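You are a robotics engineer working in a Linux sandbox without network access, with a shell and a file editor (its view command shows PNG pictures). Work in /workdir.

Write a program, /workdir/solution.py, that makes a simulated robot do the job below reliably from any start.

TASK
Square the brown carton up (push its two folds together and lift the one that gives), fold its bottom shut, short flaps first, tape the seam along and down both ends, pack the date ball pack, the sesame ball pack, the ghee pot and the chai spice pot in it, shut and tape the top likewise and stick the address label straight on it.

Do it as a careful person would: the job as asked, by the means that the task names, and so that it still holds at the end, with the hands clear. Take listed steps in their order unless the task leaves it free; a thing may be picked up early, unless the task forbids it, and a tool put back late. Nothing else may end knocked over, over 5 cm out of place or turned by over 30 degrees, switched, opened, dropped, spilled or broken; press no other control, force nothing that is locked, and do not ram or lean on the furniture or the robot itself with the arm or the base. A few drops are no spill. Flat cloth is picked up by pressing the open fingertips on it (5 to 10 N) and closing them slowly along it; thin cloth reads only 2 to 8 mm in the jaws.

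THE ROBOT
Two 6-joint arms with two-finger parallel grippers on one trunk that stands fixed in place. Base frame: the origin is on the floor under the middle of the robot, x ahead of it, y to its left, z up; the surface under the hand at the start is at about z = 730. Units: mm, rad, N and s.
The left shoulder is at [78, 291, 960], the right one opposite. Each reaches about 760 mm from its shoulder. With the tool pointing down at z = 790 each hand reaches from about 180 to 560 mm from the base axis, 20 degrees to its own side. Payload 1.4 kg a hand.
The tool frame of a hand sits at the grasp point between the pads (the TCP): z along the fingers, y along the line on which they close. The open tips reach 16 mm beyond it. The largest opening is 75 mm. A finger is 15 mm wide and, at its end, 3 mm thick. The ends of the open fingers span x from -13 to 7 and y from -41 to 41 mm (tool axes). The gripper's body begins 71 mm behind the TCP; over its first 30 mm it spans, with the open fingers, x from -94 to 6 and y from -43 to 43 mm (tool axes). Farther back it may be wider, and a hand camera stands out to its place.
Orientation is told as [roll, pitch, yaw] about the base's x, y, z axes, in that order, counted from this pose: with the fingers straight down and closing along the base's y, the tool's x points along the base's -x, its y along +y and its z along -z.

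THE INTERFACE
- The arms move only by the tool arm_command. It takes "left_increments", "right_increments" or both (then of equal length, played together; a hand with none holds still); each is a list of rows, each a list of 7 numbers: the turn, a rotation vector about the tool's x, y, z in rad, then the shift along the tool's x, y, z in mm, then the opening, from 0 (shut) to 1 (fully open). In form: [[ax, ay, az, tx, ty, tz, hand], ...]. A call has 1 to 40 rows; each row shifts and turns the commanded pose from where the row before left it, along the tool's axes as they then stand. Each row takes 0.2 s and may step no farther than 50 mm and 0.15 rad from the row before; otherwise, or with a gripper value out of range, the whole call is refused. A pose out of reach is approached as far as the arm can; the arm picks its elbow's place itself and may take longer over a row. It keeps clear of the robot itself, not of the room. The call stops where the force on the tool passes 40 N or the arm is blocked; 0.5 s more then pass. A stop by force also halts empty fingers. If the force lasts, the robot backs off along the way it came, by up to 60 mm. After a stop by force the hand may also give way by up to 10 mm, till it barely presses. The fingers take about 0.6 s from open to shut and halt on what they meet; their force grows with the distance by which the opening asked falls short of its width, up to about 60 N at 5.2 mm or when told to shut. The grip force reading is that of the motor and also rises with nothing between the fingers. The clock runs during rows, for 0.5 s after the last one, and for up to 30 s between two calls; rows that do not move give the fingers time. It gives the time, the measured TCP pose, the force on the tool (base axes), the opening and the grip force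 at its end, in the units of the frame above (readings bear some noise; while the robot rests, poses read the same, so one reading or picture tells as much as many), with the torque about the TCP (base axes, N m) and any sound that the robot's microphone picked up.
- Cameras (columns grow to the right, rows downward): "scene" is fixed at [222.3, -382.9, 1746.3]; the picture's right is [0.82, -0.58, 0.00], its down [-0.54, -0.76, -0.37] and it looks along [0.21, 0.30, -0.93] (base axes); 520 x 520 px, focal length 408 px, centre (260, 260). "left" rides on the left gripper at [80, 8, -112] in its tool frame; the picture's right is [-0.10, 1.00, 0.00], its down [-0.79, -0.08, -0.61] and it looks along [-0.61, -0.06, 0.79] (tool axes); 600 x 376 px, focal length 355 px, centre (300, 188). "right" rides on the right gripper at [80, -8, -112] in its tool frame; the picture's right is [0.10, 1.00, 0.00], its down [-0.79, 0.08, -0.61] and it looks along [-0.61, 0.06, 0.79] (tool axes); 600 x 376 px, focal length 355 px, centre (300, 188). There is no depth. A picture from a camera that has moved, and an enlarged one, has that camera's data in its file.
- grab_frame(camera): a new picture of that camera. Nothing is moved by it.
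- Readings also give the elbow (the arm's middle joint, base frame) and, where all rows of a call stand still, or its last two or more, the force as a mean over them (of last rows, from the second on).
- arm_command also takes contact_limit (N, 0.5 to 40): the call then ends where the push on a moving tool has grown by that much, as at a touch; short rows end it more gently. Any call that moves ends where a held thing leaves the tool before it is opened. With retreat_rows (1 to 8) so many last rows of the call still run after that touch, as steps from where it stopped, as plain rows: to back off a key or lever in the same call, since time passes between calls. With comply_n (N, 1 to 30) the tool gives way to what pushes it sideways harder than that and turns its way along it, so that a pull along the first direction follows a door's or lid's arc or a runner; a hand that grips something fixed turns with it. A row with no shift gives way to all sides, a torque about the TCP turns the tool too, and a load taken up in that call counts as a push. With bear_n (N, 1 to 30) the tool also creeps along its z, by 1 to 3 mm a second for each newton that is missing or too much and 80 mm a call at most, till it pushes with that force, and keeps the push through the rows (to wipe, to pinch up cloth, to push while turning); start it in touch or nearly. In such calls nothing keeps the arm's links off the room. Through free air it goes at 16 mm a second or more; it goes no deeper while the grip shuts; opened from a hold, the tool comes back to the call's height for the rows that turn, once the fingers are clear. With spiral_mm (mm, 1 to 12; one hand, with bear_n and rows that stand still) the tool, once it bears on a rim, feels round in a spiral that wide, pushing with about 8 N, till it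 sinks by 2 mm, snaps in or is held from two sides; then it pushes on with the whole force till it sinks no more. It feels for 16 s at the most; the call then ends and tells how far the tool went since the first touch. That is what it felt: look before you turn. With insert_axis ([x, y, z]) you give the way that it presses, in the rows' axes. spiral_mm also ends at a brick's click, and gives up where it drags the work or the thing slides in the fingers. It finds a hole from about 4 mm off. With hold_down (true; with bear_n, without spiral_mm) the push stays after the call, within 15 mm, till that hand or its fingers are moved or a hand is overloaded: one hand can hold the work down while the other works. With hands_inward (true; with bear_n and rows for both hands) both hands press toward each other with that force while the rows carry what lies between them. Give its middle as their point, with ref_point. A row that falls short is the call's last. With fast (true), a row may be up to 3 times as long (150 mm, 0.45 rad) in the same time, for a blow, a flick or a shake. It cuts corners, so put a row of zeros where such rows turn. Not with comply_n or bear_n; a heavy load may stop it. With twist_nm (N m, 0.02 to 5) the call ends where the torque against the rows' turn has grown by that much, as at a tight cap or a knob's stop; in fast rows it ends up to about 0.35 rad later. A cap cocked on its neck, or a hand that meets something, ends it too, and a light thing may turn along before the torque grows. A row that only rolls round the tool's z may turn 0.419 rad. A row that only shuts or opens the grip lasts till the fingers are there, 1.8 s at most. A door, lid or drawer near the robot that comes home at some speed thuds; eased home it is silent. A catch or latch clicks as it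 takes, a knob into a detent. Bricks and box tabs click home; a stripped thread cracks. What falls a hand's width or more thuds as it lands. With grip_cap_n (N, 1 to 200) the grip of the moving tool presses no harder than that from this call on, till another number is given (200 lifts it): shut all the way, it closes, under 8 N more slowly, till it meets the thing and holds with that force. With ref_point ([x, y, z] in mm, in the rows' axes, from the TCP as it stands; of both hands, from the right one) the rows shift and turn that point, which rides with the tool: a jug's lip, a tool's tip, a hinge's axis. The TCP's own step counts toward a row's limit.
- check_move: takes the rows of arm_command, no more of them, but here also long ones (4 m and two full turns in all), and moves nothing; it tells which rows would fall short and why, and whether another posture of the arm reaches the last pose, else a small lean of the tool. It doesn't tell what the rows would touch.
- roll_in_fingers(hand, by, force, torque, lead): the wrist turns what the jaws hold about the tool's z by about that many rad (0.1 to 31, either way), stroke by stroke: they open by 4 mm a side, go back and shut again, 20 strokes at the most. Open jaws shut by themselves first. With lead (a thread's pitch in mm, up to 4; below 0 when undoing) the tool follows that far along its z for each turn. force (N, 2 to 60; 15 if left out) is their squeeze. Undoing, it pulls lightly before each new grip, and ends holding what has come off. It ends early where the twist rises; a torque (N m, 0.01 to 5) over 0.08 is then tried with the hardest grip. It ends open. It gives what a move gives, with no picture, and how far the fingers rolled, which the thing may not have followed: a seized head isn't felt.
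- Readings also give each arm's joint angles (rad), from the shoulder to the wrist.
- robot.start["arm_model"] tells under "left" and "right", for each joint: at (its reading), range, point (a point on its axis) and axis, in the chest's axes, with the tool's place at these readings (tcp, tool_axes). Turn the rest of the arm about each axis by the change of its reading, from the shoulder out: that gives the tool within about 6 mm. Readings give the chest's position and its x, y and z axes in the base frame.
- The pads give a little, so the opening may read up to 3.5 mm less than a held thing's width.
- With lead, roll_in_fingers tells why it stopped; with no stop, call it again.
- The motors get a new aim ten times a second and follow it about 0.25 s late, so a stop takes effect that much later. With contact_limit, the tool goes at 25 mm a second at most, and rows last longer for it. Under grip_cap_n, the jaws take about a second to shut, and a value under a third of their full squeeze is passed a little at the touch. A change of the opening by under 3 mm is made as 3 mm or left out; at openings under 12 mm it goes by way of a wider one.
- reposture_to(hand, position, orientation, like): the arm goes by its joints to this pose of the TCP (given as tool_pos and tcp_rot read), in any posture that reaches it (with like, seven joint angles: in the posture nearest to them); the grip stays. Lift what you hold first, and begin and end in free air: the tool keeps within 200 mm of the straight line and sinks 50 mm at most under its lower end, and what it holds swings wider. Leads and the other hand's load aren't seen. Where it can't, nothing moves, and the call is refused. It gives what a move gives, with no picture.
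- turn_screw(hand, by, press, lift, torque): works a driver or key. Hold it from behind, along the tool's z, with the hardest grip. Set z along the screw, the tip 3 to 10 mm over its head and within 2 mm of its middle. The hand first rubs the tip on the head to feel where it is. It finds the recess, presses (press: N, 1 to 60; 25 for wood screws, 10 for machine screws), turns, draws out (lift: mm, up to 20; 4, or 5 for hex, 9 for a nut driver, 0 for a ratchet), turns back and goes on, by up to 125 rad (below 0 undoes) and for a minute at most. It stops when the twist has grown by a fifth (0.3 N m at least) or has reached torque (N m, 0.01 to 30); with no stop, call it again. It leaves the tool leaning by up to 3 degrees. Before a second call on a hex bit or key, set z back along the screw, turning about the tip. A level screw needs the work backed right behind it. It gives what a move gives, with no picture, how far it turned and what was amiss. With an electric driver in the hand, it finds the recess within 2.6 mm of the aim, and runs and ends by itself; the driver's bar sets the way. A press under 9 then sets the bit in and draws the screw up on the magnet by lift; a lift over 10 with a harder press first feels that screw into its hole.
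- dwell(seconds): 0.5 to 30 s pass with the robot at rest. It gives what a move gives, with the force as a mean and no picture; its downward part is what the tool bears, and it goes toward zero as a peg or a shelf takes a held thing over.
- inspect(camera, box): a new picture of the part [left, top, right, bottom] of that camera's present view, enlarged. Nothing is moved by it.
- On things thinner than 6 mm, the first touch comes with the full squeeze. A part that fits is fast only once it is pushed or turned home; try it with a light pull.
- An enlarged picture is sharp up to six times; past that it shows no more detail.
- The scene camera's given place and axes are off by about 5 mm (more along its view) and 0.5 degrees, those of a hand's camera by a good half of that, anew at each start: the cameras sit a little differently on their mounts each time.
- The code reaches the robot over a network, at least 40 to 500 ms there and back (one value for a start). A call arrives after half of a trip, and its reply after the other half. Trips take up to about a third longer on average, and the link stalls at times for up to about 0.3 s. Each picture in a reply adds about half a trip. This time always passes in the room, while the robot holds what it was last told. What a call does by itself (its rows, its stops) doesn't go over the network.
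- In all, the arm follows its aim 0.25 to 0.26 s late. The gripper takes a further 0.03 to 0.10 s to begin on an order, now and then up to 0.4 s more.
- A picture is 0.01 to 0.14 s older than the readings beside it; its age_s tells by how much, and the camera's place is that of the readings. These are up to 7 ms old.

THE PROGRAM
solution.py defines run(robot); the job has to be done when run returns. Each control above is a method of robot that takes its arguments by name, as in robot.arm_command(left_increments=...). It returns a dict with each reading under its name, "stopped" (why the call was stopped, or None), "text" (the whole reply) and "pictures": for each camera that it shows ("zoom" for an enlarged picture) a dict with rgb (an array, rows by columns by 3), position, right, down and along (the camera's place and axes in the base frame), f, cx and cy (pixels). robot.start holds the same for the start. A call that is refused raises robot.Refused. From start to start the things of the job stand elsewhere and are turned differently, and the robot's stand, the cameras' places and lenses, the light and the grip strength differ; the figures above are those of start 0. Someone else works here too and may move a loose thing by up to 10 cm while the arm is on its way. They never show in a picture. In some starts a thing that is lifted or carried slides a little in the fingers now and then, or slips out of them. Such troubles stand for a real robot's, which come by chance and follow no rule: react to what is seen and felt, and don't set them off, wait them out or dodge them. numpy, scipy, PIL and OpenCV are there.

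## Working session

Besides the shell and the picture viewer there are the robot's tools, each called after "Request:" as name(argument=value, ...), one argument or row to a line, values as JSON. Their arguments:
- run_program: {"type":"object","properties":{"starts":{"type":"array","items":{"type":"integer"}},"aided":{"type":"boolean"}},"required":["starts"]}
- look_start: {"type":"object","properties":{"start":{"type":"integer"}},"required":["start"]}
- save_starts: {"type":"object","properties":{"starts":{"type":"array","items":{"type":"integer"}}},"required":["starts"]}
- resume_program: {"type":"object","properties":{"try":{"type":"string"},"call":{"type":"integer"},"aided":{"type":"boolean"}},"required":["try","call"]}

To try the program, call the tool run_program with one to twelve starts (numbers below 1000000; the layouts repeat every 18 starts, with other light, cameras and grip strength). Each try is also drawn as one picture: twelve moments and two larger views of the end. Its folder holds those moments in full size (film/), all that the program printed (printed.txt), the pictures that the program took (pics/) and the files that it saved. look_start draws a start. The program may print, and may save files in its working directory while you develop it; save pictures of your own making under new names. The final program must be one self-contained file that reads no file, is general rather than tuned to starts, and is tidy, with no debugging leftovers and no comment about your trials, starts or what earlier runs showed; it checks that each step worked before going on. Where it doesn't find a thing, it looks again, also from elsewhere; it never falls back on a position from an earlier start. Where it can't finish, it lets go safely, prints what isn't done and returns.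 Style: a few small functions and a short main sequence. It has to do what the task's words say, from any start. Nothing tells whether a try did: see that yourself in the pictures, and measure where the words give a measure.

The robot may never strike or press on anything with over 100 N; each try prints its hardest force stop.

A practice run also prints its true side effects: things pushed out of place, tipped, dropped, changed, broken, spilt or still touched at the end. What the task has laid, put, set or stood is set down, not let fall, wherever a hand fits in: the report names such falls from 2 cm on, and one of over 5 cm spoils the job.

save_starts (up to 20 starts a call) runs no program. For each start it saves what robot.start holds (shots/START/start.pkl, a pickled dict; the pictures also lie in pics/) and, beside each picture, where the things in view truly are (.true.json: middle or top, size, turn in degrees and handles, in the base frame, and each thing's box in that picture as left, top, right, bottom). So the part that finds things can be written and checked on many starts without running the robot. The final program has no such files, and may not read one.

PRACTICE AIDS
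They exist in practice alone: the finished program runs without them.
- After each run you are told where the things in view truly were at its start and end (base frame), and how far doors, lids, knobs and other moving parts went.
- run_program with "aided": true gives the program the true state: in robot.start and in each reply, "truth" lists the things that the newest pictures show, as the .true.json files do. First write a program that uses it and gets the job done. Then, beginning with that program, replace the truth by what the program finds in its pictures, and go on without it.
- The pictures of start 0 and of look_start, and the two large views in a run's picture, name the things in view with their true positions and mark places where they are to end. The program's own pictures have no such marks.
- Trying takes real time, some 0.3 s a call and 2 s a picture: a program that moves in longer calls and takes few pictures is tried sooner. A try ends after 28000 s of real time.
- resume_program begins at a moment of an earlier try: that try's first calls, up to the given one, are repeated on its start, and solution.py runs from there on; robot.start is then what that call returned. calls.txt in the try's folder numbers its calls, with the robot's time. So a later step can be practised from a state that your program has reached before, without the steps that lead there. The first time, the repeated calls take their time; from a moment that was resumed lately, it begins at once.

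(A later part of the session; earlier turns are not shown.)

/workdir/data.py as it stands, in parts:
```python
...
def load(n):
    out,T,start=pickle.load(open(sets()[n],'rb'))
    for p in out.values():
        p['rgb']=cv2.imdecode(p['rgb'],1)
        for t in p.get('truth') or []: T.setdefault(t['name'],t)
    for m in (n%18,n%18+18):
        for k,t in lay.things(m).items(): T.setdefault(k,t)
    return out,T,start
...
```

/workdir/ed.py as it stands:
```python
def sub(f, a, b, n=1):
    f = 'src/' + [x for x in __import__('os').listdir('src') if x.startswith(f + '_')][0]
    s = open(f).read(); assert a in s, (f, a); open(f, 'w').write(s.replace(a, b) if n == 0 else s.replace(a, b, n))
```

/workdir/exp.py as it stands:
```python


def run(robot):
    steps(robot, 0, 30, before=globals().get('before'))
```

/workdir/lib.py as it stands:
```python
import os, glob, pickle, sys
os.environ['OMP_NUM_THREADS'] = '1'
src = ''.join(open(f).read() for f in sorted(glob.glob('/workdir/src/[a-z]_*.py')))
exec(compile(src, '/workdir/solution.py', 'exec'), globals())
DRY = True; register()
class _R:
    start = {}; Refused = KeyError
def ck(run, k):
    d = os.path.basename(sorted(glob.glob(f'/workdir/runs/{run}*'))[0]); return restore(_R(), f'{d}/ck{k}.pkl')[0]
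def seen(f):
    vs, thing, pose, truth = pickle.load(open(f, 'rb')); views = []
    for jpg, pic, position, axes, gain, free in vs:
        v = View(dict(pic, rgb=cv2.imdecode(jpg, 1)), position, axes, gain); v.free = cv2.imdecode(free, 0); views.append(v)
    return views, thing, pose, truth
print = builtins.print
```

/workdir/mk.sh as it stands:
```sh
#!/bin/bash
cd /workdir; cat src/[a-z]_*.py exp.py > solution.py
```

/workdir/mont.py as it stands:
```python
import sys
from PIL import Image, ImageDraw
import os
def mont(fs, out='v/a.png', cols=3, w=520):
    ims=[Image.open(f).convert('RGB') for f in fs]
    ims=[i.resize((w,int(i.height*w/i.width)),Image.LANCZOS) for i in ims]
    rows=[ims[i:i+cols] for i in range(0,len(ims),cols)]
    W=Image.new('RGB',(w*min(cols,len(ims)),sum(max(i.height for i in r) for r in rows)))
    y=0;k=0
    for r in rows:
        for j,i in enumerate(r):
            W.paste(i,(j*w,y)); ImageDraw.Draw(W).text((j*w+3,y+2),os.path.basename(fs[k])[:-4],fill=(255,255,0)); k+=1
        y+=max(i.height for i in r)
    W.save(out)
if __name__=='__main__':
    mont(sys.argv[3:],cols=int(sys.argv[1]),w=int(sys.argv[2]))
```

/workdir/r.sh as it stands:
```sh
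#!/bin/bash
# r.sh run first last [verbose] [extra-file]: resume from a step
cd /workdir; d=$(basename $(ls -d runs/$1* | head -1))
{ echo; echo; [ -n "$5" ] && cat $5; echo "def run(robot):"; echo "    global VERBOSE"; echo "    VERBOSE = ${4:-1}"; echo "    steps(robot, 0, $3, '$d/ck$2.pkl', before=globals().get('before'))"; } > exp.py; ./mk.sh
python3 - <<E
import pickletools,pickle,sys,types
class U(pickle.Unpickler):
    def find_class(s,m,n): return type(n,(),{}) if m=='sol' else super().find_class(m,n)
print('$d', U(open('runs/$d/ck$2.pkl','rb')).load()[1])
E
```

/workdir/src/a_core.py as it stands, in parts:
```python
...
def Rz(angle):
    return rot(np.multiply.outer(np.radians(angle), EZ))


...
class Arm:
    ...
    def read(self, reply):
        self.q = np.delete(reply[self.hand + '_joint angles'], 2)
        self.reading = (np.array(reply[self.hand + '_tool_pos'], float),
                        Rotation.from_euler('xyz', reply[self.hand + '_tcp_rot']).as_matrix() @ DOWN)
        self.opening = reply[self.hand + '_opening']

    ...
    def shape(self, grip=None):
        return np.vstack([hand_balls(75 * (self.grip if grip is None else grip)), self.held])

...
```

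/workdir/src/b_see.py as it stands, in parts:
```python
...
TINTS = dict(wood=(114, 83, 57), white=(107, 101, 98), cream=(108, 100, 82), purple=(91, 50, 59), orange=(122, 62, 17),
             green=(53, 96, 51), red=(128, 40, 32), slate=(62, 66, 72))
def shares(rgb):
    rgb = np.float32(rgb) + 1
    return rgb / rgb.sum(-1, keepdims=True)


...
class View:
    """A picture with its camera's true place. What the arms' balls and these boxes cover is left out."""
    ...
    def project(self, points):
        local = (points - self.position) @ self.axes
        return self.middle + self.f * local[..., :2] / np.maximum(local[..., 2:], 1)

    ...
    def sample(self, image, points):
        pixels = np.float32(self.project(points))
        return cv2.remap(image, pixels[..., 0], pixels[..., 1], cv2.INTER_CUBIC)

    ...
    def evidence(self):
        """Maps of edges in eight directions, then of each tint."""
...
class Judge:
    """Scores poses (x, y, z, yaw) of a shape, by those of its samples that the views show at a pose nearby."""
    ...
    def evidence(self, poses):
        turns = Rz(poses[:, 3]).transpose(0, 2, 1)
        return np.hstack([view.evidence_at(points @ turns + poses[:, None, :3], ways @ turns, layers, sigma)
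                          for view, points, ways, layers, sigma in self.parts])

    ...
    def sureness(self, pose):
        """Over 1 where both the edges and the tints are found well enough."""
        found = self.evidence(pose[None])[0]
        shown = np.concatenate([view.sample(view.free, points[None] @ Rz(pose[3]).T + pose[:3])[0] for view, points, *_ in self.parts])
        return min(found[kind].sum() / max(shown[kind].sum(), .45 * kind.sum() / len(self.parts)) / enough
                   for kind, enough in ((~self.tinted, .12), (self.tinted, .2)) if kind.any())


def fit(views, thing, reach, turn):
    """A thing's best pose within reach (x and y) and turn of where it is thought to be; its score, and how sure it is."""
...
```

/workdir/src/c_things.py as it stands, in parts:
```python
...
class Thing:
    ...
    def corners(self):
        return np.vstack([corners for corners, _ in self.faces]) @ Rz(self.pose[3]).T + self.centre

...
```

View /workdir/v/a.png

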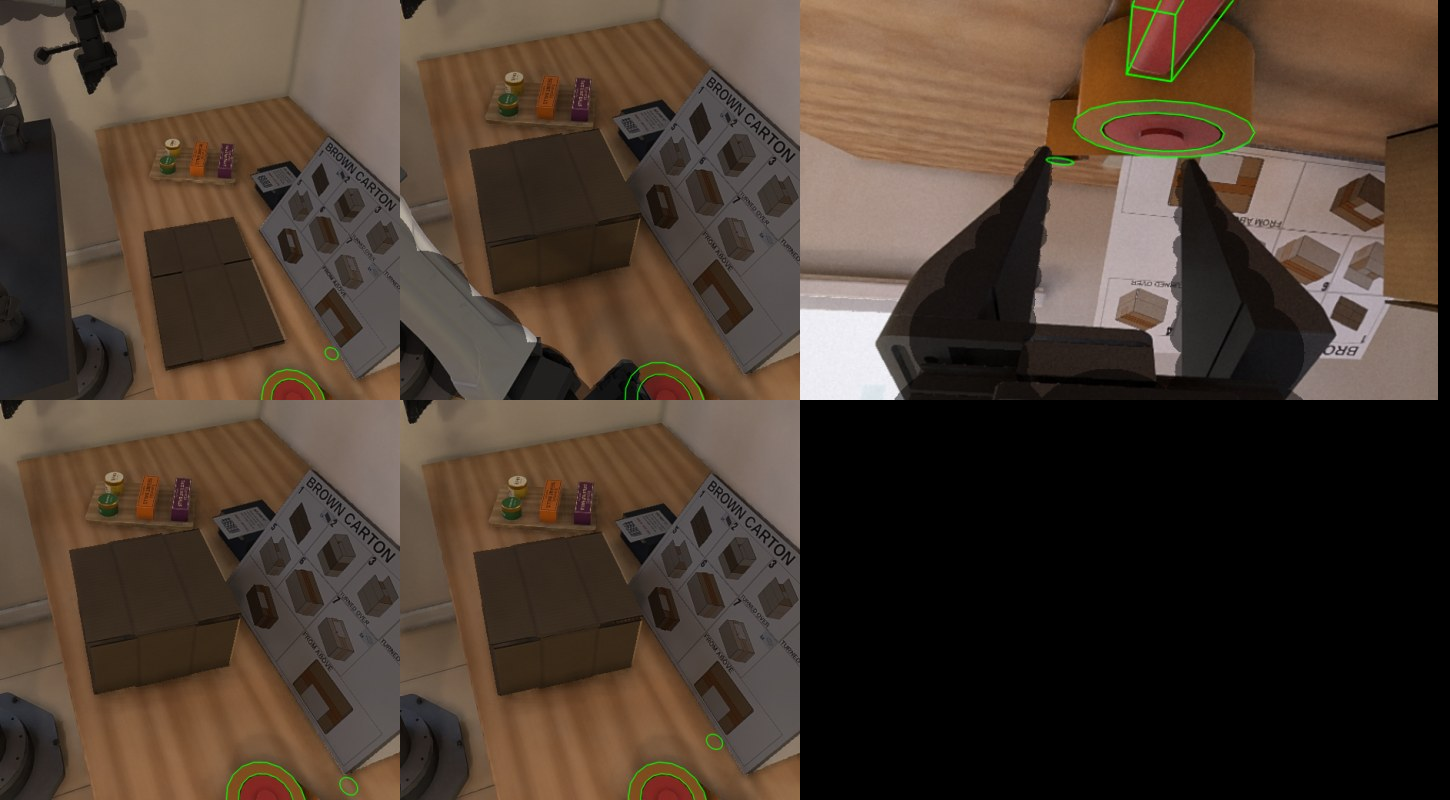

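```bash
cd /workdir && sed -n '614,652p' runs/117_start366/calls.txt | awk '{printf "%s:%s ", $1, $2}'; ls runs/117_start366/film; python3 mont.py 3 500 runs/117_start366/f640.png runs/117_start366/f720.png runs/117_start366/fit614.jpg; ./r.sh 117_start366 12 12 1
```

```text
614:1340.1 615:1342.8 616:1344.7 617:1346.2 618:1347.4 619:1348.5 620:1350.1 621:1351.4 622:1355.3 623:1356.2 624:1357.3 625:1358.3 626:1359.3 627:1360.8 628:1361.8 629:1362.7 630:1364.8 631:1365.7 632:1366.7 633:1367.6 634:1369.3 635:1371.0 636:1372.0 637:1372.9 638:1373.8 639:1375.9 640:1377.4 641:1377.7 642:1380.5 643:1381.9 644:1383.0 645:1389.3 646:1391.5 647:1392.5 648:1393.4 649:1394.5 650:1399.0 651:1400.0 652:1400.9 00_0s.png
01_48s.png
02_121s.png
03_187s.png
04_261s.png
05_364s.png
06_580s.png
07_799s.png
08_987s.png
09_1152s.png
10_1436s.png
11_1601s.png
117_start366 589
```

View /workdir/v/a.png

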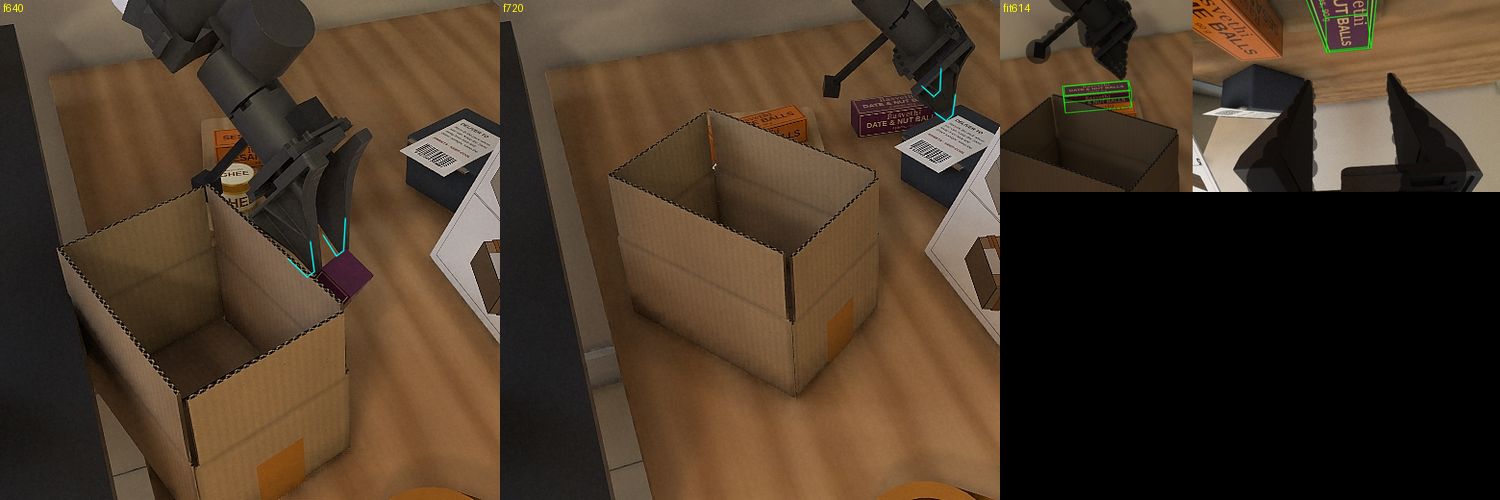

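```bash
cd /workdir && grep -h -B1 "FAILED.*slipped from" runs/*/log.txt | grep -v "^--" | cut -c1-170 | tail -30; ls shots | wc -l; python3 - <<'E'
import json,glob,pickle,numpy as np
from lib import *
rows=[]
for f in sorted(glob.glob('runs/1[01][1-9]_start*/see*.pkl')):
    n=int(f.split('see')[1][:-4])
    if not 60<n<90: continue
    vs,thing,pose,truth=pickle.load(open(f,'rb'))
    if len(vs)>1: continue
    jpg,pic,pos,axes,gain,free=vs[0]
    v=View(dict(pic,rgb=cv2.imdecode(jpg,1)),pos,axes); thing.pose=pose
    P=v.project(thing.corners()); inside=((P>0)&(P<v.free.shape[0])).all(1).mean()
    if inside<1: rows.append((thing.name,f.split('/')[1],round(inside,2)))
for r in sorted(rows): print(r)
E
```

```text
  !! 749 stopped in row 3 (left hand): the held thing left the tool; the commanded pose is now the measured one
  FAILED #15 @749 the ghee pot has slipped from the fingers ['pack:1723', 'grasp:1491', 'go:766', 'move:735', 'heed:751']
  !! 95 stopped in row 3 (right hand): the held thing left the tool; the commanded pose is now the measured one
  FAILED #1 @95 the tape gun has slipped from the fingers ['clear_gun:1578', 'move_gun:1566', 'pick_gun:1561', 'grasp:1535', 'go:769', 'move:738', 'heed:754']
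  !! 877 stopped in row 6 (right hand): the held thing left the tool; the commanded pose is now the measured one
  FAILED #18 @879 the tape gun has slipped from the fingers ['tape_seam:1725', 'start:834', 'travel:827', 'move:744', 'heed:763']
  !! 732 stopped in row 5 (left hand): the held thing left the tool; the commanded pose is now the measured one
  FAILED #15 @734 the ghee pot has slipped from the fingers ['pack:1820', 'travel:827', 'move:744', 'heed:763']
  !! 995 stopped in row 5 (right hand): the held thing left the tool; the commanded pose is now the measured one
  FAILED #18 @997 the tape gun has slipped from the fingers ['tape_seam:1703', 'pick_gun:1587', 'grasp:1558', 'go:787', 'move:744', 'heed:763']
  !! 712 stopped (left hand): the held thing left the tool; the commanded pose is now the measured one
  FAILED #16 @713 the chai spice pot has slipped from the fingers ['pack:1830', 'grasp:1559', 'go:787', 'move:744', 'heed:763']
  !! 182 stopped in row 3 (right hand): the held thing left the tool; the commanded pose is now the measured one
  FAILED #3 @184 the tape gun has slipped from the fingers ['turn_gun:1621', 'move_gun:1592', 'pick_gun:1587', 'grasp:1559', 'go:787', 'move:744', 'heed:763']
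36
('leaflet', '101_start198', np.float64(0.75))
('leaflet', '101_start214', np.float64(0.75))
('leaflet', '101_start217', np.float64(0.75))
('leaflet', '101_start219', np.float64(0.75))
('leaflet', '101_start232', np.float64(0.75))
('leaflet', '102_start241', np.float64(0.75))
('leaflet', '102_start243', np.float64(0.75))
('leaflet', '102_start248', np.float64(0.75))
('leaflet', '102_start250', np.float64(0.75))
('leaflet', '102_start251', np.float64(0.75))
('leaflet', '103_start245', np.float64(0.75))
('leaflet', '103_start250', np.float64(0.75))
('leaflet', '103_start251', np.float64(0.75))
('leaflet', '103_start253', np.float64(0.75))
('leaflet', '103_start254', np.float64(0.75))
('leaflet', '103_start255', np.float64(0.75))
('leaflet', '103_start257', np.float64(0.75))
('leaflet', '109_start271', np.float64(0.75))
('leaflet', '109_start273', np.float64(0.75))
('leaflet', '109_start275', np.float64(0.75))
('leaflet', '109_start277', np.float64(0.75))
('leaflet', '109_start278', np.float64(0.75))
('leaflet', '109_start280', np.float64(0.75))
('leaflet', '109_start282', np.float64(0.75))
('leaflet', '109_start285', np.float64(0.75))
('leaflet', '109_start286', np.float64(0.75))
('leaflet', '109_start287', np.float64(0.75))
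('leaflet', '117_start360', np.float64(0.75))
('leaflet', '117_start362', np.float64(0.5))
('leaflet', '117_start363', np.float64(0.75))
('leaflet', '117_start365', np.float64(0.75))
('leaflet', '117_start366', np.float64(0.75))
('leaflet', '117_start369', np.float64(0.75))
('leaflet', '117_start371', np.float64(0.75))
('leaflet', '117_start374', np.float64(0.75))
('leaflet', '117_start376', np.float64(0.75))
('leaflet', '117_start377', np.float64(0.75))
('tape gun', '101_start198', np.float64(0.37))
('tape gun', '101_start198', np.float64(0.37))
('tape gun', '101_start217', np.float64(0.85))
('tape gun', '101_start221', np.float64(0.85))
('tape gun', '101_start225', np.float64(0.85))
('tape gun', '102_start241', np.float64(0.85))
('tape gun', '102_start251', np.float64(0.67))
('tape gun', '103_start251', np.float64(0.67))
('tape gun', '103_start253', np.float64(0.88))
('tape gun', '103_start254', np.float64(0.96))
('tape gun', '103_start257', np.float64(0.96))
('tape gun', '109_start271', np.float64(0.85))
('tape gun', '117_start362', np.float64(0.88))
('tape gun', '117_start365', np.float64(0.46))
('tape gun', '117_start366', np.float64(0.81))
('tape gun', '117_start377', np.float64(0.71))
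```

```bash
cd /workdir && cat > t.py <<'E'
from lib import *
import glob
def parts(views, thing, pose):
    j=Judge(views,thing.faces,thing.solids,pose,.5); found=j.evidence(pose[None])[0]
    shown=np.concatenate([v.sample(v.free,p[None]@Rz(pose[3]).T+pose[:3])[0] for v,p,*_ in j.parts])
    which=np.concatenate([[k]*len(p[1]) for k,p in enumerate(j.parts)])
    return ' | '.join(f'v{k} '+' '.join(f"{n}:{found[m&(which==k)].sum()/max(shown[m&(which==k)].sum(),1):.2f}({shown[m&(which==k)].sum()}/{(m&(which==k)).sum()})" for n,m in (('e',~j.tinted),('t',j.tinted))) for k in range(len(views)))+f' sure {j.sureness(pose):.1f}'
for n in (78,145,150,157):
    views,thing,pose,truth=seen(f'runs/117_start365/see{n}.pkl'); print(n,pose,parts(views,thing,pose))
views,thing,pose,truth=seen('runs/117_start365/see150.pkl'); v=views[1]
P=np.array([[-35,-16.5,18.5],[-50,-16.5,18.5],[-70,-16.5,18.5],[35,25,24],[15,8,24]])@Rz(pose[3]).T+pose[:3]
c=v.sample(v.picture['rgb'],P[None])[0]; print(c, shares(c*v.gain), shares(TINTS['red']), v.gain)
E
python3 t.py; grep -h "see.*tape g" runs/117*/log.txt runs/109*/log.txt | awk '{print $6}' | sort -n | uniq -c | head -12 | tr '\n' ';'; for r in 101_start198 102_start251 117_start377; do grep -h "see.*tape g" runs/$r/log.txt | head -3; done
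```

```text
78 [ 507.5 -593.   759.    54.9] v0 e:0.42(97/448) t:0.85(35/292) sure 1.1
145 [ 486.  -575.   759.     8.6] v0 e:0.41(74/446) t:0.53(31/284) | v1 e:0.27(300/422) t:0.45(195/268) sure 2.3
150 [ 483.5 -568.5  759.     1.6] v0 e:0.40(61/444) t:0.71(31/286) | v1 e:0.38(259/442) t:0.05(120/266) sure 0.9
157 [ 483.  -571.5  759.     5.8] v0 e:0.34(64/444) t:0.71(32/284) | v1 e:0.27(259/444) t:0.18(127/275) sure 1.5
[[121  46  40]
 [132  50  45]
 [137  48  44]
 [106  54  53]
 [108  46  46]] [[0.6 0.2 0.2]
 [0.6 0.2 0.2]
 [0.6 0.2 0.2]
 [0.5 0.3 0.2]
 [0.5 0.2 0.2]] [0.6 0.2 0.2] [1. 1. 1.]
      1 0.4;      2 0.8;      4 0.9;      2 1.0;     14 1.1;      6 1.2;      6 1.3;      9 1.4;      9 1.5;     11 1.6;     10 1.7;      5 1.8;  see 77 tape g sure 0.2 [ 437 -618  759   32] moved [ 17 -68   0  32] NOT FOUND
  see 79 tape g sure 0.2 [ 437 -618  759   32] moved [ 17 -68   0  32] NOT FOUND
  see 83 tape g sure 2.6 [ 431 -595  759   -2] moved [ 11 -45   0  -2]
  see 76 tape g sure 2.5 [ 450 -627  759   15] moved [ 30 -77   0  15]
  see 142 tape g sure 1.3 [ 448 -628  759   16] moved [-2 -2  0  2]
  see 161 tape g sure 2.2 [ 377 -510  759   21] moved [5 0 0 1]
  see 75 tape g sure 2.5 [ 438 -634  759   15] moved [ 18 -84   0  15]
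  see 139 tape g sure 1.6 [ 439 -634  759   15] moved [0 0 0 1]
  see 158 tape g sure 2.0 [ 360 -517  759   20] moved [1 1 0 1]
```

```bash
cd /workdir && cat > t.py <<'E'
from lib import *
import glob, sys, multiprocessing as mp
def one(f):
    views,thing,pose,truth=seen(f)
    if thing.name!='tape gun': return
    thing.pose=pose+[6,-5,0,4]; p,score,sure=fit(views,thing,60,30)
    t=[t for t in truth or [] if 'gun' in t['name']]
    return f[5:], len(views), round(float(sure),2), p.round(1).tolist(), (np.r_[t[0]['centre'][:2],t[0]['yaw']]-p[[0,1,3]]).round(0).tolist() if t else None
fs=[]
for l in sorted(glob.glob('runs/117_*/log.txt')+glob.glob('runs/109_start27*/log.txt')):
    fs+=[l[:-7]+f'see{m}.pkl' for m in re.findall(r'see (\d+) tape g',open(l).read())][:8]
with mp.Pool(os.cpu_count()) as P: r=[x for x in P.map(one,fs) if x]
pickle.dump(r,open(sys.argv[1],'wb'))
E
nproc; time python3 t.py /tmp/a.pkl
cat > e1.py <<'E'
from ed import sub
sub('b', '''        for tint in shares(list(TINTS.values())) - 1 / 3:
            depth = np.clip(colour @ tint / (tint @ tint), 1, 1.35)         # colours deepen in shadow
''', '''        for name, tint in zip(TINTS, shares(list(TINTS.values())) - 1 / 3):
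            depth = np.clip(colour @ tint / (tint @ tint), .65 if name == 'red' else 1, 1.35)    # shadow deepens, gloss pales
''')
E
python3 e1.py; python3 t.py /tmp/b.pkl; python3 - <<'E'
import pickle,numpy as np
a,b=(pickle.load(open(f'/tmp/{x}.pkl','rb')) for x in 'ab')
for n in (1,2):
    for r in (a,b):
        s=np.array([x[2] for x in r if x[1]==n]); e=np.abs([x[4] for x in r if x[1]==n and x[4] and '365' not in x[0]])
        print(n,len(s),np.percentile(s,[0,5,25,50]).round(2),'err',e.mean(0).round(1),e.max(0))
for x,y in zip(a,b):
    if y[2]<1.3 or np.abs(np.subtract(x[3],y[3])).max()>3: print(x[0],x[1],x[2],y[2],x[3],y[3],y[4])
E
```

```text
2multiprocessing.pool.RemoteTraceback: 
"""
Traceback (most recent call last):
  File "/workdir/t.py", line 6, in one
    thing.pose=pose+[6,-5,0,4]; p,score,sure=fit(views,thing,60,30)
                                             ~~~^^^^^^^^^^^^^^^^^^^
  File "/workdir/solution.py", line 2137, in <lambda>
    new = functools.wraps(old)(lambda *a, **k: f(old, *a, **k))
                                               ~^^^^^^^^^^^^^^
  File "/workdir/solution.py", line 2173, in _
    if DRY: return thing.pose, -abs(thing.angle - 88), 2
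                                    ^^^^^^^^^^^
AttributeError: 'Thing' object has no attribute 'angle'
"""

The above exception was the direct cause of the following exception:

Traceback (most recent call last):
  File "/workdir/t.py", line 12, in <module>
    with mp.Pool(os.cpu_count()) as P: r=[x for x in P.map(one,fs) if x]
                                                     ~~~~~^^^^^^^^
AttributeError: 'Thing' object has no attribute 'angle'

real	0m0.756s
user	0m0.593s
sys	0m0.110s
multiprocessing.pool.RemoteTraceback: 
"""
Traceback (most recent call last):
  File "/workdir/t.py", line 6, in one
    thing.pose=pose+[6,-5,0,4]; p,score,sure=fit(views,thing,60,30)
                                             ~~~^^^^^^^^^^^^^^^^^^^
  File "/workdir/solution.py", line 2137, in <lambda>
    new = functools.wraps(old)(lambda *a, **k: f(old, *a, **k))
                                               ~^^^^^^^^^^^^^^
  File "/workdir/solution.py", line 2173, in _
    if DRY: return thing.pose, -abs(thing.angle - 88), 2
                                    ^^^^^^^^^^^
AttributeError: 'Thing' object has no attribute 'angle'
"""

The above exception was the direct cause of the following exception:

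Traceback (most recent call last):
  File "/workdir/t.py", line 12, in <module>
    with mp.Pool(os.cpu_count()) as P: r=[x for x in P.map(one,fs) if x]
                                                     ~~~~~^^^^^^^^
AttributeError: 'Thing' object has no attribute 'angle'
Traceback (most recent call last):
  File "<stdin>", line 2, in <module>
  File "<stdin>", line 2, in <genexpr>
FileNotFoundError: [Errno 2] No such file or directory: '/tmp/a.pkl'
```

```bash
cd /workdir && wc -l src/*.py && cat src/e_look.py
```

```text
   376 src/a_core.py
   167 src/b_see.py
   150 src/c_things.py
   193 src/d_bot.py
   229 src/e_look.py
   256 src/f_square.py
   173 src/g_fold.py
   211 src/h_gun.py
    97 src/i_pack.py
    96 src/j_label.py
    52 src/k_main.py
   294 src/z_dev.py
  2294 total


# ---------------------------------------------------------------- looking

def viewpoints(bot, arm, marks, normals, count):
    """Poses as unlike each other as can be, from which the hand's camera sees some of the marks."""
    rng = np.random.default_rng(bot.tries)
    p, R = rng.uniform((220, -600, 850), (560, 350, 1060), (24000, 3)), rng.choice(TURNS, 24000)
    at, axes = arm.camera(p - R @ arm.point, R)
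    rays = marks - at[:, None]
    x, y, z = np.moveaxis(rays @ axes, -1, 0)
    seen = (abs(x) < .7 * z) & (-.42 * z < y) & (y < abs(x) * .5 - .2 * z) & (z < 620) & (dot(unit(rays), normals) < -.5)
    good = (seen.sum(1) >= 5) & (arm.margin(p, R) > .15)
    good[good] = arm.slack(R[good], p[good], bot.boxes(), others=bot.other(arm) + [0, 0, 0, 25]) > 30
    if not good.any():
        raise Failed(f'the {arm.hand} camera cannot be brought to see')
    p, R, seen = p[good], R[good], seen[good]
    traits = np.column_stack([solve(arm.side, p - R @ arm.point, R) * [2, 2, 2, 1, 1, .6], seen @ marks / seen.sum(1)[:, None] / 300])
    chosen = [seen.sum(1).argmax()]
    while len(chosen) < count:
        chosen.append((cdist(traits, traits[chosen]).min(1) * np.minimum(seen.sum(1), 12) ** .3).argmax())
    tour = [chosen.pop(0)]
    while chosen:
        tour.append(chosen.pop(cdist(traits[tour[-1:], :6], traits[chosen, :6]).argmin()))
    return zip(p[tour], R[tour])


def glance(bot, shapes, arms, reach, turn):
    """Fit the shapes that a thing may have, the likeliest first, to new pictures, with the arms where they are. True if it is found."""
    name = shapes[0].name
    covered = [] if 'carton' in name else [b for other in {'leaflet', 'label', 'carton'} & set(bot.things) - {name} for b in bot.things[other].boxes()]
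    bot.views = [bot.scene_view(np.vstack([shape.corners() for shape in shapes]), np.max(reach) + 15, covered), *map(bot.hand_view, arms)]
    fits = [(*fit(bot.views, shape, reach, turn or shape.turn), shape) for shape in shapes]
    pose, score, sure, shape = max(fits, key=lambda found: found[1] * (1.06 if found is fits[0] else 1))
    if norm(pose[:3] - shape.centre) > 25:
        unmoved = fit(bot.views, shape, 14, min(shape.turn, 6))
        if unmoved[1] > .8 * score and unmoved[2] > sure:
            pose, score, sure = unmoved
        elif arms and sure < 1.25:
            return False
    if sure > 1:
        shape.pose, bot.things[name] = pose, shape
    return sure > 1


def locate(bot, *shapes, arms=(), reach=110, turn=None):
    """Find a thing near where it was; else with the arms out of the way; else with a hand's camera, further off."""
    thing, wide = shapes[0], np.maximum(reach, 190)
    if glance(bot, shapes, arms, reach, turn):
        return bot.things[thing.name]
    bot.park()
    if glance(bot, shapes, (), wide, turn):
        return bot.things[thing.name]
    arm = bot.left if thing.centre[1] > -100 else bot.right
    marks = thing.centre + np.column_stack([*grid(*[np.linspace(-100, 100, 5)] * 2), np.zeros(25)])
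    for p, R in viewpoints(bot, arm, marks, EZ, 5):
        bot.travel(arm, p, R, 1)
        if glance(bot, shapes, [arm], wide, turn):
            return bot.things[thing.name]
    raise Failed(f'the {thing.name} is not to be seen')


def approach(bot, thing, plan):
    """Bring the hands to the start of a plan, made anew whenever the thing turns out to have been moved."""
    confirmed = False
    for tries in range(4):
        plans, before = plan(), thing.pose
        bot.start(plans)
        there = glance(bot, [thing], plans, 110, None) or confirmed
        if not there:
            bot.park()
            locate(bot, thing)
        turn = Rz((thing.pose[3] - before[3] + 90) % 180 - 90)
        confirmed = norm(thing.centre - before[:3]) < 15 and turn[0, 0] > .99
        for way in itertools.chain(*plans.values()):
            way['p'], way['R'] = thing.centre + turn @ (way['p'] - before[:3]), turn @ way['R']
        within_reach = all(arm.margin(way['p'], way['R']) > .02 for arm, ways in plans.items() for way in ways)
        if there and confirmed and (within_reach or tries > 1):
            bot.move({arm: ways[:1] for arm, ways in plans.items()})
            return plans
    raise Failed(f'the {thing.name} does not stay in its place')


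def read_flaps(bot, kind, *angles):
    """Look at which of these angles the two upper flaps of a kind stand; in doubt, at the one that is expected."""
    bot.park()
    carton = locate(bot, bot.carton)

    def score(flap, angle):
        judges = (Judge(bot.views, [plate_face(carton.plate(*flap, a))], carton.plates({flap: a}), carton.pose, 3)
                  for a in range(angle - 5, angle + 5, 3))
        return max((judge.evidence(carton.pose[None]) - .06).sum() for judge in judges) + (2 + bot.tries) * (angle == carton.angles[flap])
    for flap in (1, kind, 1), (1, kind, -1):
        carton.angles[flap] = max(angles, key=functools.partial(score, flap))
    return {side: carton.angles[1, kind, side] for side in (1, -1)}


# ---------------------------------------------------------------- calibration

def lens_rays(view, pixels):
    return np.concatenate([(pixels - view.middle) / view.f, np.ones_like(pixels[..., :1])], -1)


class Print:
    """A printed flat face as the scene camera saw it, to be found again by the hands' cameras."""

    def __init__(self, view, corners):
        self.view, self.centre, self.corners = view, corners.mean(0), corners
        a, b = corners[0] - corners[3], corners[0] - corners[1]
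        self.normal = unit(np.cross(a, b))
        self.normal *= np.sign(self.normal @ (view.position - self.centre))
        pitch = min(max(norm(a), norm(b)) / 220, 1)
        x, y = np.meshgrid(*(np.arange(-norm(side) / 2 - 90, norm(side) / 2 + 90, pitch) for side in (a, b)))
        self.points = self.centre + x[..., None] * unit(a) + y[..., None] * unit(b)
        inside = (abs(x) < norm(a) / 2 - 6 * pitch) & (abs(y) < norm(b) / 2 - 6 * pitch)
        self.image, free = self.flatten(view)
        mask = cv2.erode(free, np.ones((21, 21))) * inside
        self.keys = cv2.SIFT_create().detectAndCompute(self.image, mask)
        corners = cv2.goodFeaturesToTrack(self.image, 80, .02, 14, mask=mask)
        self.spots = np.zeros((0, 2), int) if corners is None else corners[:, 0].astype(int)

    def flatten(self, view):
        return view.sample(cv2.cvtColor(view.picture['rgb'], cv2.COLOR_RGB2GRAY), self.points), view.sample(view.free, self.points)

    def match(self, view):
        """Rays of the scene camera and of this view to the same spots of the print; None if it is not in view."""
        image, free = self.flatten(view)
        keys = cv2.SIFT_create().detectAndCompute(image, free)
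        if min(len(keys[0]), len(self.keys[0])) < 8:
            return None
        pairs = np.float32([(self.keys[0][a.queryIdx].pt, keys[0][a.trainIdx].pt) for a, b in
                            cv2.BFMatcher().knnMatch(self.keys[1], keys[1], 2) if a.distance < .85 * b.distance])
        warp, agree = cv2.findHomography(pairs[:, 0], pairs[:, 1], cv2.RANSAC, 3) if len(pairs) >= 8 else (None, None)
        if warp is None or agree.sum() < 7:
            return None
        pixels = cv2.warpPerspective(np.float32(view.project(self.points)), warp, image.shape[::-1], borderValue=(-9, -9),
                                     flags=cv2.INTER_LINEAR | cv2.WARP_INVERSE_MAP)
        image = cv2.remap(cv2.cvtColor(view.picture['rgb'], cv2.COLOR_RGB2GRAY), pixels, None, cv2.INTER_CUBIC)
        mine, its = (blur(np.log(np.float32(i) + 8), 1.3) - blur(np.log(np.float32(i) + 8), 5) for i in (self.image, image))
        pairs = []
        for x, y in self.spots:
            alike = cv2.matchTemplate(its[y - 19:y + 20, x - 19:x + 20], mine[y - 13:y + 14, x - 13:x + 14], cv2.TM_CCOEFF_NORMED)
            _, best, _, (i, j) = cv2.minMaxLoc(alike)
            if best > .8 and 0 < i < 12 and 0 < j < 12:
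                dx, dy = ((c - a) / (4 * b - 2 * a - 2 * c + 1e-9) for a, b, c in (alike[j, i - 1:i + 2], alike[j - 1:j + 2, i]))
                at = (x + i - 6 + dx, y + j - 6 + dy)
                pairs.append((self.view.project(self.points[y, x]), [cv2.getRectSubPix(c, (1, 1), at)[0, 0] for c in cv2.split(pixels)]))
        pairs = np.float32(pairs)
        agree = cv2.findHomography(pairs[:, 0], pairs[:, 1], cv2.RANSAC, 1)[1] if len(pairs) >= 10 else None
        if agree is None or agree.sum() < 10:
            return None
        pairs = pairs[agree[:, 0] > 0]
        pairs = pairs[np.linspace(0, len(pairs) - 1, 12).astype(int)]
        return lens_rays(self.view, pairs[:, 0]), lens_rays(view, pairs[:, 1])


ARM_SPREAD = np.r_[[.05] * 6, [12] * 3, [.017] * 2, [3] * 3, [.007] * 3]
SCENE_SPREAD = np.r_[[6] * 3, [.01] * 3]
LEAFLET_SPREAD = 15, .03, .005


def adjust(bot, prints, matches):
    """Fit the errors of both arms and of the scene camera to the matches. Returns the typical miss in pixels."""
    spread = np.r_[SCENE_SPREAD, ARM_SPREAD, ARM_SPREAD, LEAFLET_SPREAD]

    def misses(x):
        bot.scene_error, bot.left.errors, bot.right.errors, sheet = np.split(x * spread, (6, 23, 40))
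        eye, axes = bot.scene_camera(bot.scene)
        centres, normals = np.array([(p.centre, p.normal) for p in prints]).transpose(1, 0, 2)
        centres[0] += sheet[0] * EX
        normals[0] = rot([0, sheet[2], sheet[1]]) @ normals[0]
        found = []
        for arm in bot.arms:
            q, k, far, near = map(np.array, zip(*matches[arm]))
            rays = far @ axes.T
            points = eye + rays * (dot(centres[k] - eye, normals[k])[:, None] / dot(rays, normals[k, None]))[..., None]
            at, turn = arm.camera(*arm.tool(q))
            local = (points - at[:, None]) @ turn
            found.append(355 * (local / local[..., 2:] - near)[..., :2].reshape(len(q), -1))
        return np.sqrt((np.vstack(found) ** 2).mean(1, keepdims=True)), np.vstack(found)

    x = np.zeros(len(spread))
    for doubt in (60, 15, 4, 1.5, 1.5):
        weights = .5 / (1 + (misses(x)[0] / doubt) ** 2)
        x = least_squares(lambda x: np.append(weights * misses(x)[1], x), x, max_nfev=4).x
    return np.median(misses(x)[0])


def calibrate(bot):
    """Show the leaflet, the label and the packs to the hands' cameras, and work out where the hands truly are."""
    tops = [bot.things[name].corners()[-4:] for name in ('leaflet', 'label', *GOODS[:2])]
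    prints = [Print(bot.scene_view(corners, 30), corners) for corners in tops]
    marks = [(p.centre + a * (p.corners[0] - p.corners[3]) + b * (p.corners[0] - p.corners[1]), p.normal) for p in prints
             for a in np.linspace(-.36, .36, 5) for b in (np.linspace(-.36, .33, 4) if p is prints[0] else [0])]
    matches = {arm: [] for arm in bot.arms}
    for arm in bot.arms:
        arm.grip = 0
        for p, R in viewpoints(bot, arm, *map(np.array, zip(*marks)), 14):
            bot.travel(arm, p, R)
            view = bot.hand_view(arm)
            matches[arm] += [(arm.q, k, *rays) for k, rays in enumerate(p.match(view) for p in prints) if rays]
        bot.park(arm)
    if min(map(len, matches.values())) < 6 or adjust(bot, prints, matches) > 2:
        raise Failed('the cameras do not agree')
    for arm in bot.arms:
        arm.goal = arm.pose()


GOODS = 'date ball pack', 'sesame ball pack', 'ghee pot', 'chai spice pot'


def survey(bot):
    """Find everything roughly, calibrate on it, and then find it closely."""
    bot.room.update(low=box((600, 0, 780), (760, 1400, 90)), high=box((760, -330, 870), (400, 560, 280)))
    bot.park()
    for thing in (leaflet(), address_label(), ball_pack(GOODS[0], 'purple'), ball_pack(GOODS[1], 'orange')):
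        locate(bot, thing, reach=(300, 500))
    del bot.room['high']
    bot.room['low'] = box((600, 0, 760), (800, 1400, 60))
    calibrate(bot)
    for thing in bot.things.values():
        locate(bot, thing, reach=28, turn=5)
    packs = np.mean([bot.things[name].centre[:2] for name in GOODS[:2]], 0)
    for thing, near, reach in ((flat_carton(), (420, -230), 190), (tape_gun(), (420, -550), 190), (order_board(), packs, 110),
                               (pot(GOODS[2], 'cream', 42, .07), packs, 230), (pot(GOODS[3], 'green', 38, .04), packs, 230)):
        thing.pose[:2] = near
        locate(bot, thing, reach=reach)
    del bot.room['low']
    bot.gun_home = bot.things['tape gun'].pose
```

```bash
cd /workdir && cat src/b_see.py
```

```text
# ---------------------------------------------------------------- fitting shapes to pictures

TINTS = dict(wood=(114, 83, 57), white=(107, 101, 98), cream=(108, 100, 82), purple=(91, 50, 59), orange=(122, 62, 17),
             green=(53, 96, 51), red=(128, 40, 32), slate=(62, 66, 72))


def shares(rgb):
    rgb = np.float32(rgb) + 1
    return rgb / rgb.sum(-1, keepdims=True)


def blur(image, sigma):
    return cv2.GaussianBlur(image, (0, 0), sigma)


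def white_balance(picture):
    """The gains that give the table top its own colour."""
    view = View(picture, picture['position'], camera_axes(picture))
    colours = shares(view.sample(picture['rgb'], grid(range(300, 700, 8), range(-500, 500, 8), [TABLE]).T[None])[0])
    colours = colours[colours[:, 0] - colours[:, 2] > .13]
    return shares(TINTS['wood']) / np.median(colours, 0) if len(colours) > 50 else 1


class View:
    """A picture with its camera's true place. What the arms' balls and these boxes cover is left out."""

    def __init__(self, picture, position, axes, gain=1, balls=np.zeros((0, 4)), boxes=()):
        self.picture, self.position, self.axes, self.f, self.gain = picture, position, axes, picture['f'], gain
        self.middle = np.array([picture['cx'], picture['cy']]) - .5
        self.free, self.blurred = np.ones(picture['rgb'].shape[:2], np.uint8), {}
        for corners, _ in solid_faces(boxes):
            cv2.fillConvexPoly(self.free, np.int32(self.project(corners)), 0)
        for (u, v), depth, r in zip(self.project(balls[:, :3]), (balls[:, :3] - position) @ axes[:, 2], balls[:, 3]):
            if depth > 1.4 * r:
                cv2.circle(self.free, (int(u), int(v)), int(self.f * (r + 2) / depth), 0, -1)

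    def project(self, points):
        local = (points - self.position) @ self.axes
        return self.middle + self.f * local[..., :2] / np.maximum(local[..., 2:], 1)

    def scale(self, point):
        """Pixels to the mm."""
        return self.f / max((point - self.position) @ self.axes[:, 2], 80)

    def sample(self, image, points):
        pixels = np.float32(self.project(points))
        return cv2.remap(image, pixels[..., 0], pixels[..., 1], cv2.INTER_CUBIC)

    def evidence(self):
        """Maps of edges in eight directions, then of each tint."""
        rgb = np.float32(self.picture['rgb'])
        y, x = np.mgrid[-7:8, -7:8]
        slopes = []
        for angle in np.arange(8) * 22.5:
            along, across = arc(angle, x, y), arc(angle, y, -x)
            kernel = across * np.exp(-across ** 2 / 2 - along ** 2 / 14)
            slopes.append(norm(cv2.filter2D(np.log(rgb + 8), -1, kernel / (kernel * across).sum()), axis=-1))
        busy = .012 + 2 * blur(np.max(slopes, 0), 3)
        edges = [np.clip((slopes[k] - slopes[k - 4]) / busy, 0, .7) - .08 for k in range(8)]
        colour, tints = shares(blur(rgb, .8) * self.gain) - 1 / 3, []
        for name, tint in zip(TINTS, shares(list(TINTS.values())) - 1 / 3):
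            depth = np.clip(colour @ tint / (tint @ tint), .65 if name == 'red' else 1, 1.35)    # shadow deepens, gloss pales
            tints.append(np.exp(-((colour - depth[..., None] * tint) ** 2).sum(-1) / .004) - .1)
        return [layer * self.free for layer in edges + tints]

    def evidence_at(self, points, ways, layers, sigma):
        """The evidence for edges that run these ways through the points, or for a tint (layers from 8 on)."""
        if sigma not in self.blurred:
            self.blurred[sigma] = np.array([np.pad(np.float16(blur(layer, sigma)), 1) for layer in self.evidence])
        maps, pixels = self.blurred[sigma], self.project(points)
        du, dv = np.moveaxis(self.project(points + ways) - pixels, -1, 0)
        layers = np.where(layers < 8, np.rint(np.arctan2(dv, du) * 8 / np.pi).astype(int) % 8, layers)
        u, v = np.moveaxis(np.clip(np.rint(pixels) + 1, 0, np.array(maps.shape[:0:-1]) - 1).astype(int), -1, 0)
        return np.float32(maps[layers, v, u])


def rectangle(centre, a, b):
    return np.array([centre + i * np.array(a) + j * np.array(b) for i, j in ((1, 1), (1, -1), (-1, -1), (-1, 1))], float)


def disc(centre, radius):
    return centre + radius * Rz(np.arange(0, 360, 20.))[:, :, 0]


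def solid_faces(boxes, tint=None):
    sides = [(centre, (R * half).T) for centre, half, R in boxes]
    return [(rectangle(centre + s * side[k], side[k - 1], side[k - 2]), tint) for centre, side in sides for k in range(3) for s in (1, -1)]


def samples(faces, spacing):
    """Points on the faces' edges with their directions, and points on tinted faces; with the map to look each up in."""
    found = []
    for corners, tint in faces:
        middle = corners.mean(0)
        for a, b in zip(corners, np.roll(corners, 1, 0)):
            count = int(norm(b - a) / spacing) + 1
            for i in range(count):
                p = a + (i + .5) / count * (b - a)
                found.append([*p, *unit(b - a), 0])
                if tint:
                    found.append([*(middle + (.85, .6, .75, .35)[len(found) // 2 % 4] * (p - middle)), *EX, 8 + list(TINTS).index(tint)])
    found = np.array(found)
    return found[:, :3], found[:, 3:6], found[:, 6].astype(int)


def visible(points, eye, boxes):
    free = np.ones(len(points), bool)
    for centre, half, R in boxes:
        start, ray = (points - centre) @ R, unit(eye - points) @ R + 1e-9
        ends = (np.array([[-1], [1]])[..., None] * np.maximum(half - 1.5, .2) - start) / ray
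        free &= np.maximum(ends.min(0).max(1), 4) > ends.max(0).min(1)
    return free


def placed(boxes, pose):
    turn = Rz(pose[3])
    return [(pose[:3] + turn @ centre, half, turn @ R) for centre, half, R in boxes]


class Judge:
    """Scores poses (x, y, z, yaw) of a shape, by those of its samples that the views show at a pose nearby."""

    def __init__(self, views, faces, solids, pose, step):
        size = np.ptp(np.vstack([corners for corners, _ in faces]), axis=0).max()
        points, ways, layers = samples(faces, min(size / 5, 3 + 2.5 * step))
        at, self.parts = points @ Rz(pose[3]).T + pose[:3], []
        for view in views:
            seen = visible(at, view.position, placed(solids, pose))
            sigma = 2 ** np.rint(np.log2(max(.45 * step * view.scale(pose[:3]), .5)))
            self.parts.append((view, points[seen], ways[seen], layers[seen], sigma))
        self.tinted = np.concatenate([part[3] for part in self.parts]) >= 8

    def evidence(self, poses):
        turns = Rz(poses[:, 3]).transpose(0, 2, 1)
        return np.hstack([view.evidence_at(points @ turns + poses[:, None, :3], ways @ turns, layers, sigma)
                          for view, points, ways, layers, sigma in self.parts])

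    def scores(self, poses):
        """A wrong tint counts more than a missing edge."""
        batches = map(self.evidence, np.array_split(poses, len(poses) // 1500 + 1))
        return np.concatenate([found.sum(1) + 3 * np.minimum(found[:, self.tinted], 0).sum(1) for found in batches])

    def sureness(self, pose):
        """Over 1 where both the edges and the tints are found well enough."""
        found = self.evidence(pose[None])[0]
        shown = np.concatenate([view.sample(view.free, points[None] @ Rz(pose[3]).T + pose[:3])[0] for view, points, *_ in self.parts])
        return min(found[kind].sum() / max(shown[kind].sum(), .45 * kind.sum() / len(self.parts)) / enough
                   for kind, enough in ((~self.tinted, .12), (self.tinted, .2)) if kind.any())


def fit(views, thing, reach, turn):
    """A thing's best pose within reach (x and y) and turn of where it is thought to be; its score, and how sure it is."""
    radius = max(norm(corners[:, :2], axis=1).max() for corners, _ in thing.faces)
    stride = np.array([1, 1, 0, min(57 / radius, turn)])
    step = first = 4 if np.max(reach) < 30 else 8 if np.max(reach) < 200 else 12
    spans = np.ceil([*np.broadcast_to(reach, 2), 0, turn] / np.maximum(stride * step, 1e-9))
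    best, moves = thing.pose[None], grid(*(np.arange(-n, n + 1) for n in spans)).T
    while step > .4:
        judge = Judge(views, thing.faces, thing.solids, best[0], step)
        for _ in range(1 if step == first else 3):
            poses = np.unique((best[:, None] + moves * stride * step).reshape(-1, 4).round(2), axis=0)
            best = poses[np.argsort(-judge.scores(poses))[:int(8 * min(step, 5) ** 2)]]
        moves, step = grid((-1, 0, 1), (-1, 0, 1), (0,), (-1, 0, 1)).T, step / 2
    return best[0], judge.scores(best[:1])[0], judge.sureness(best[0])
```

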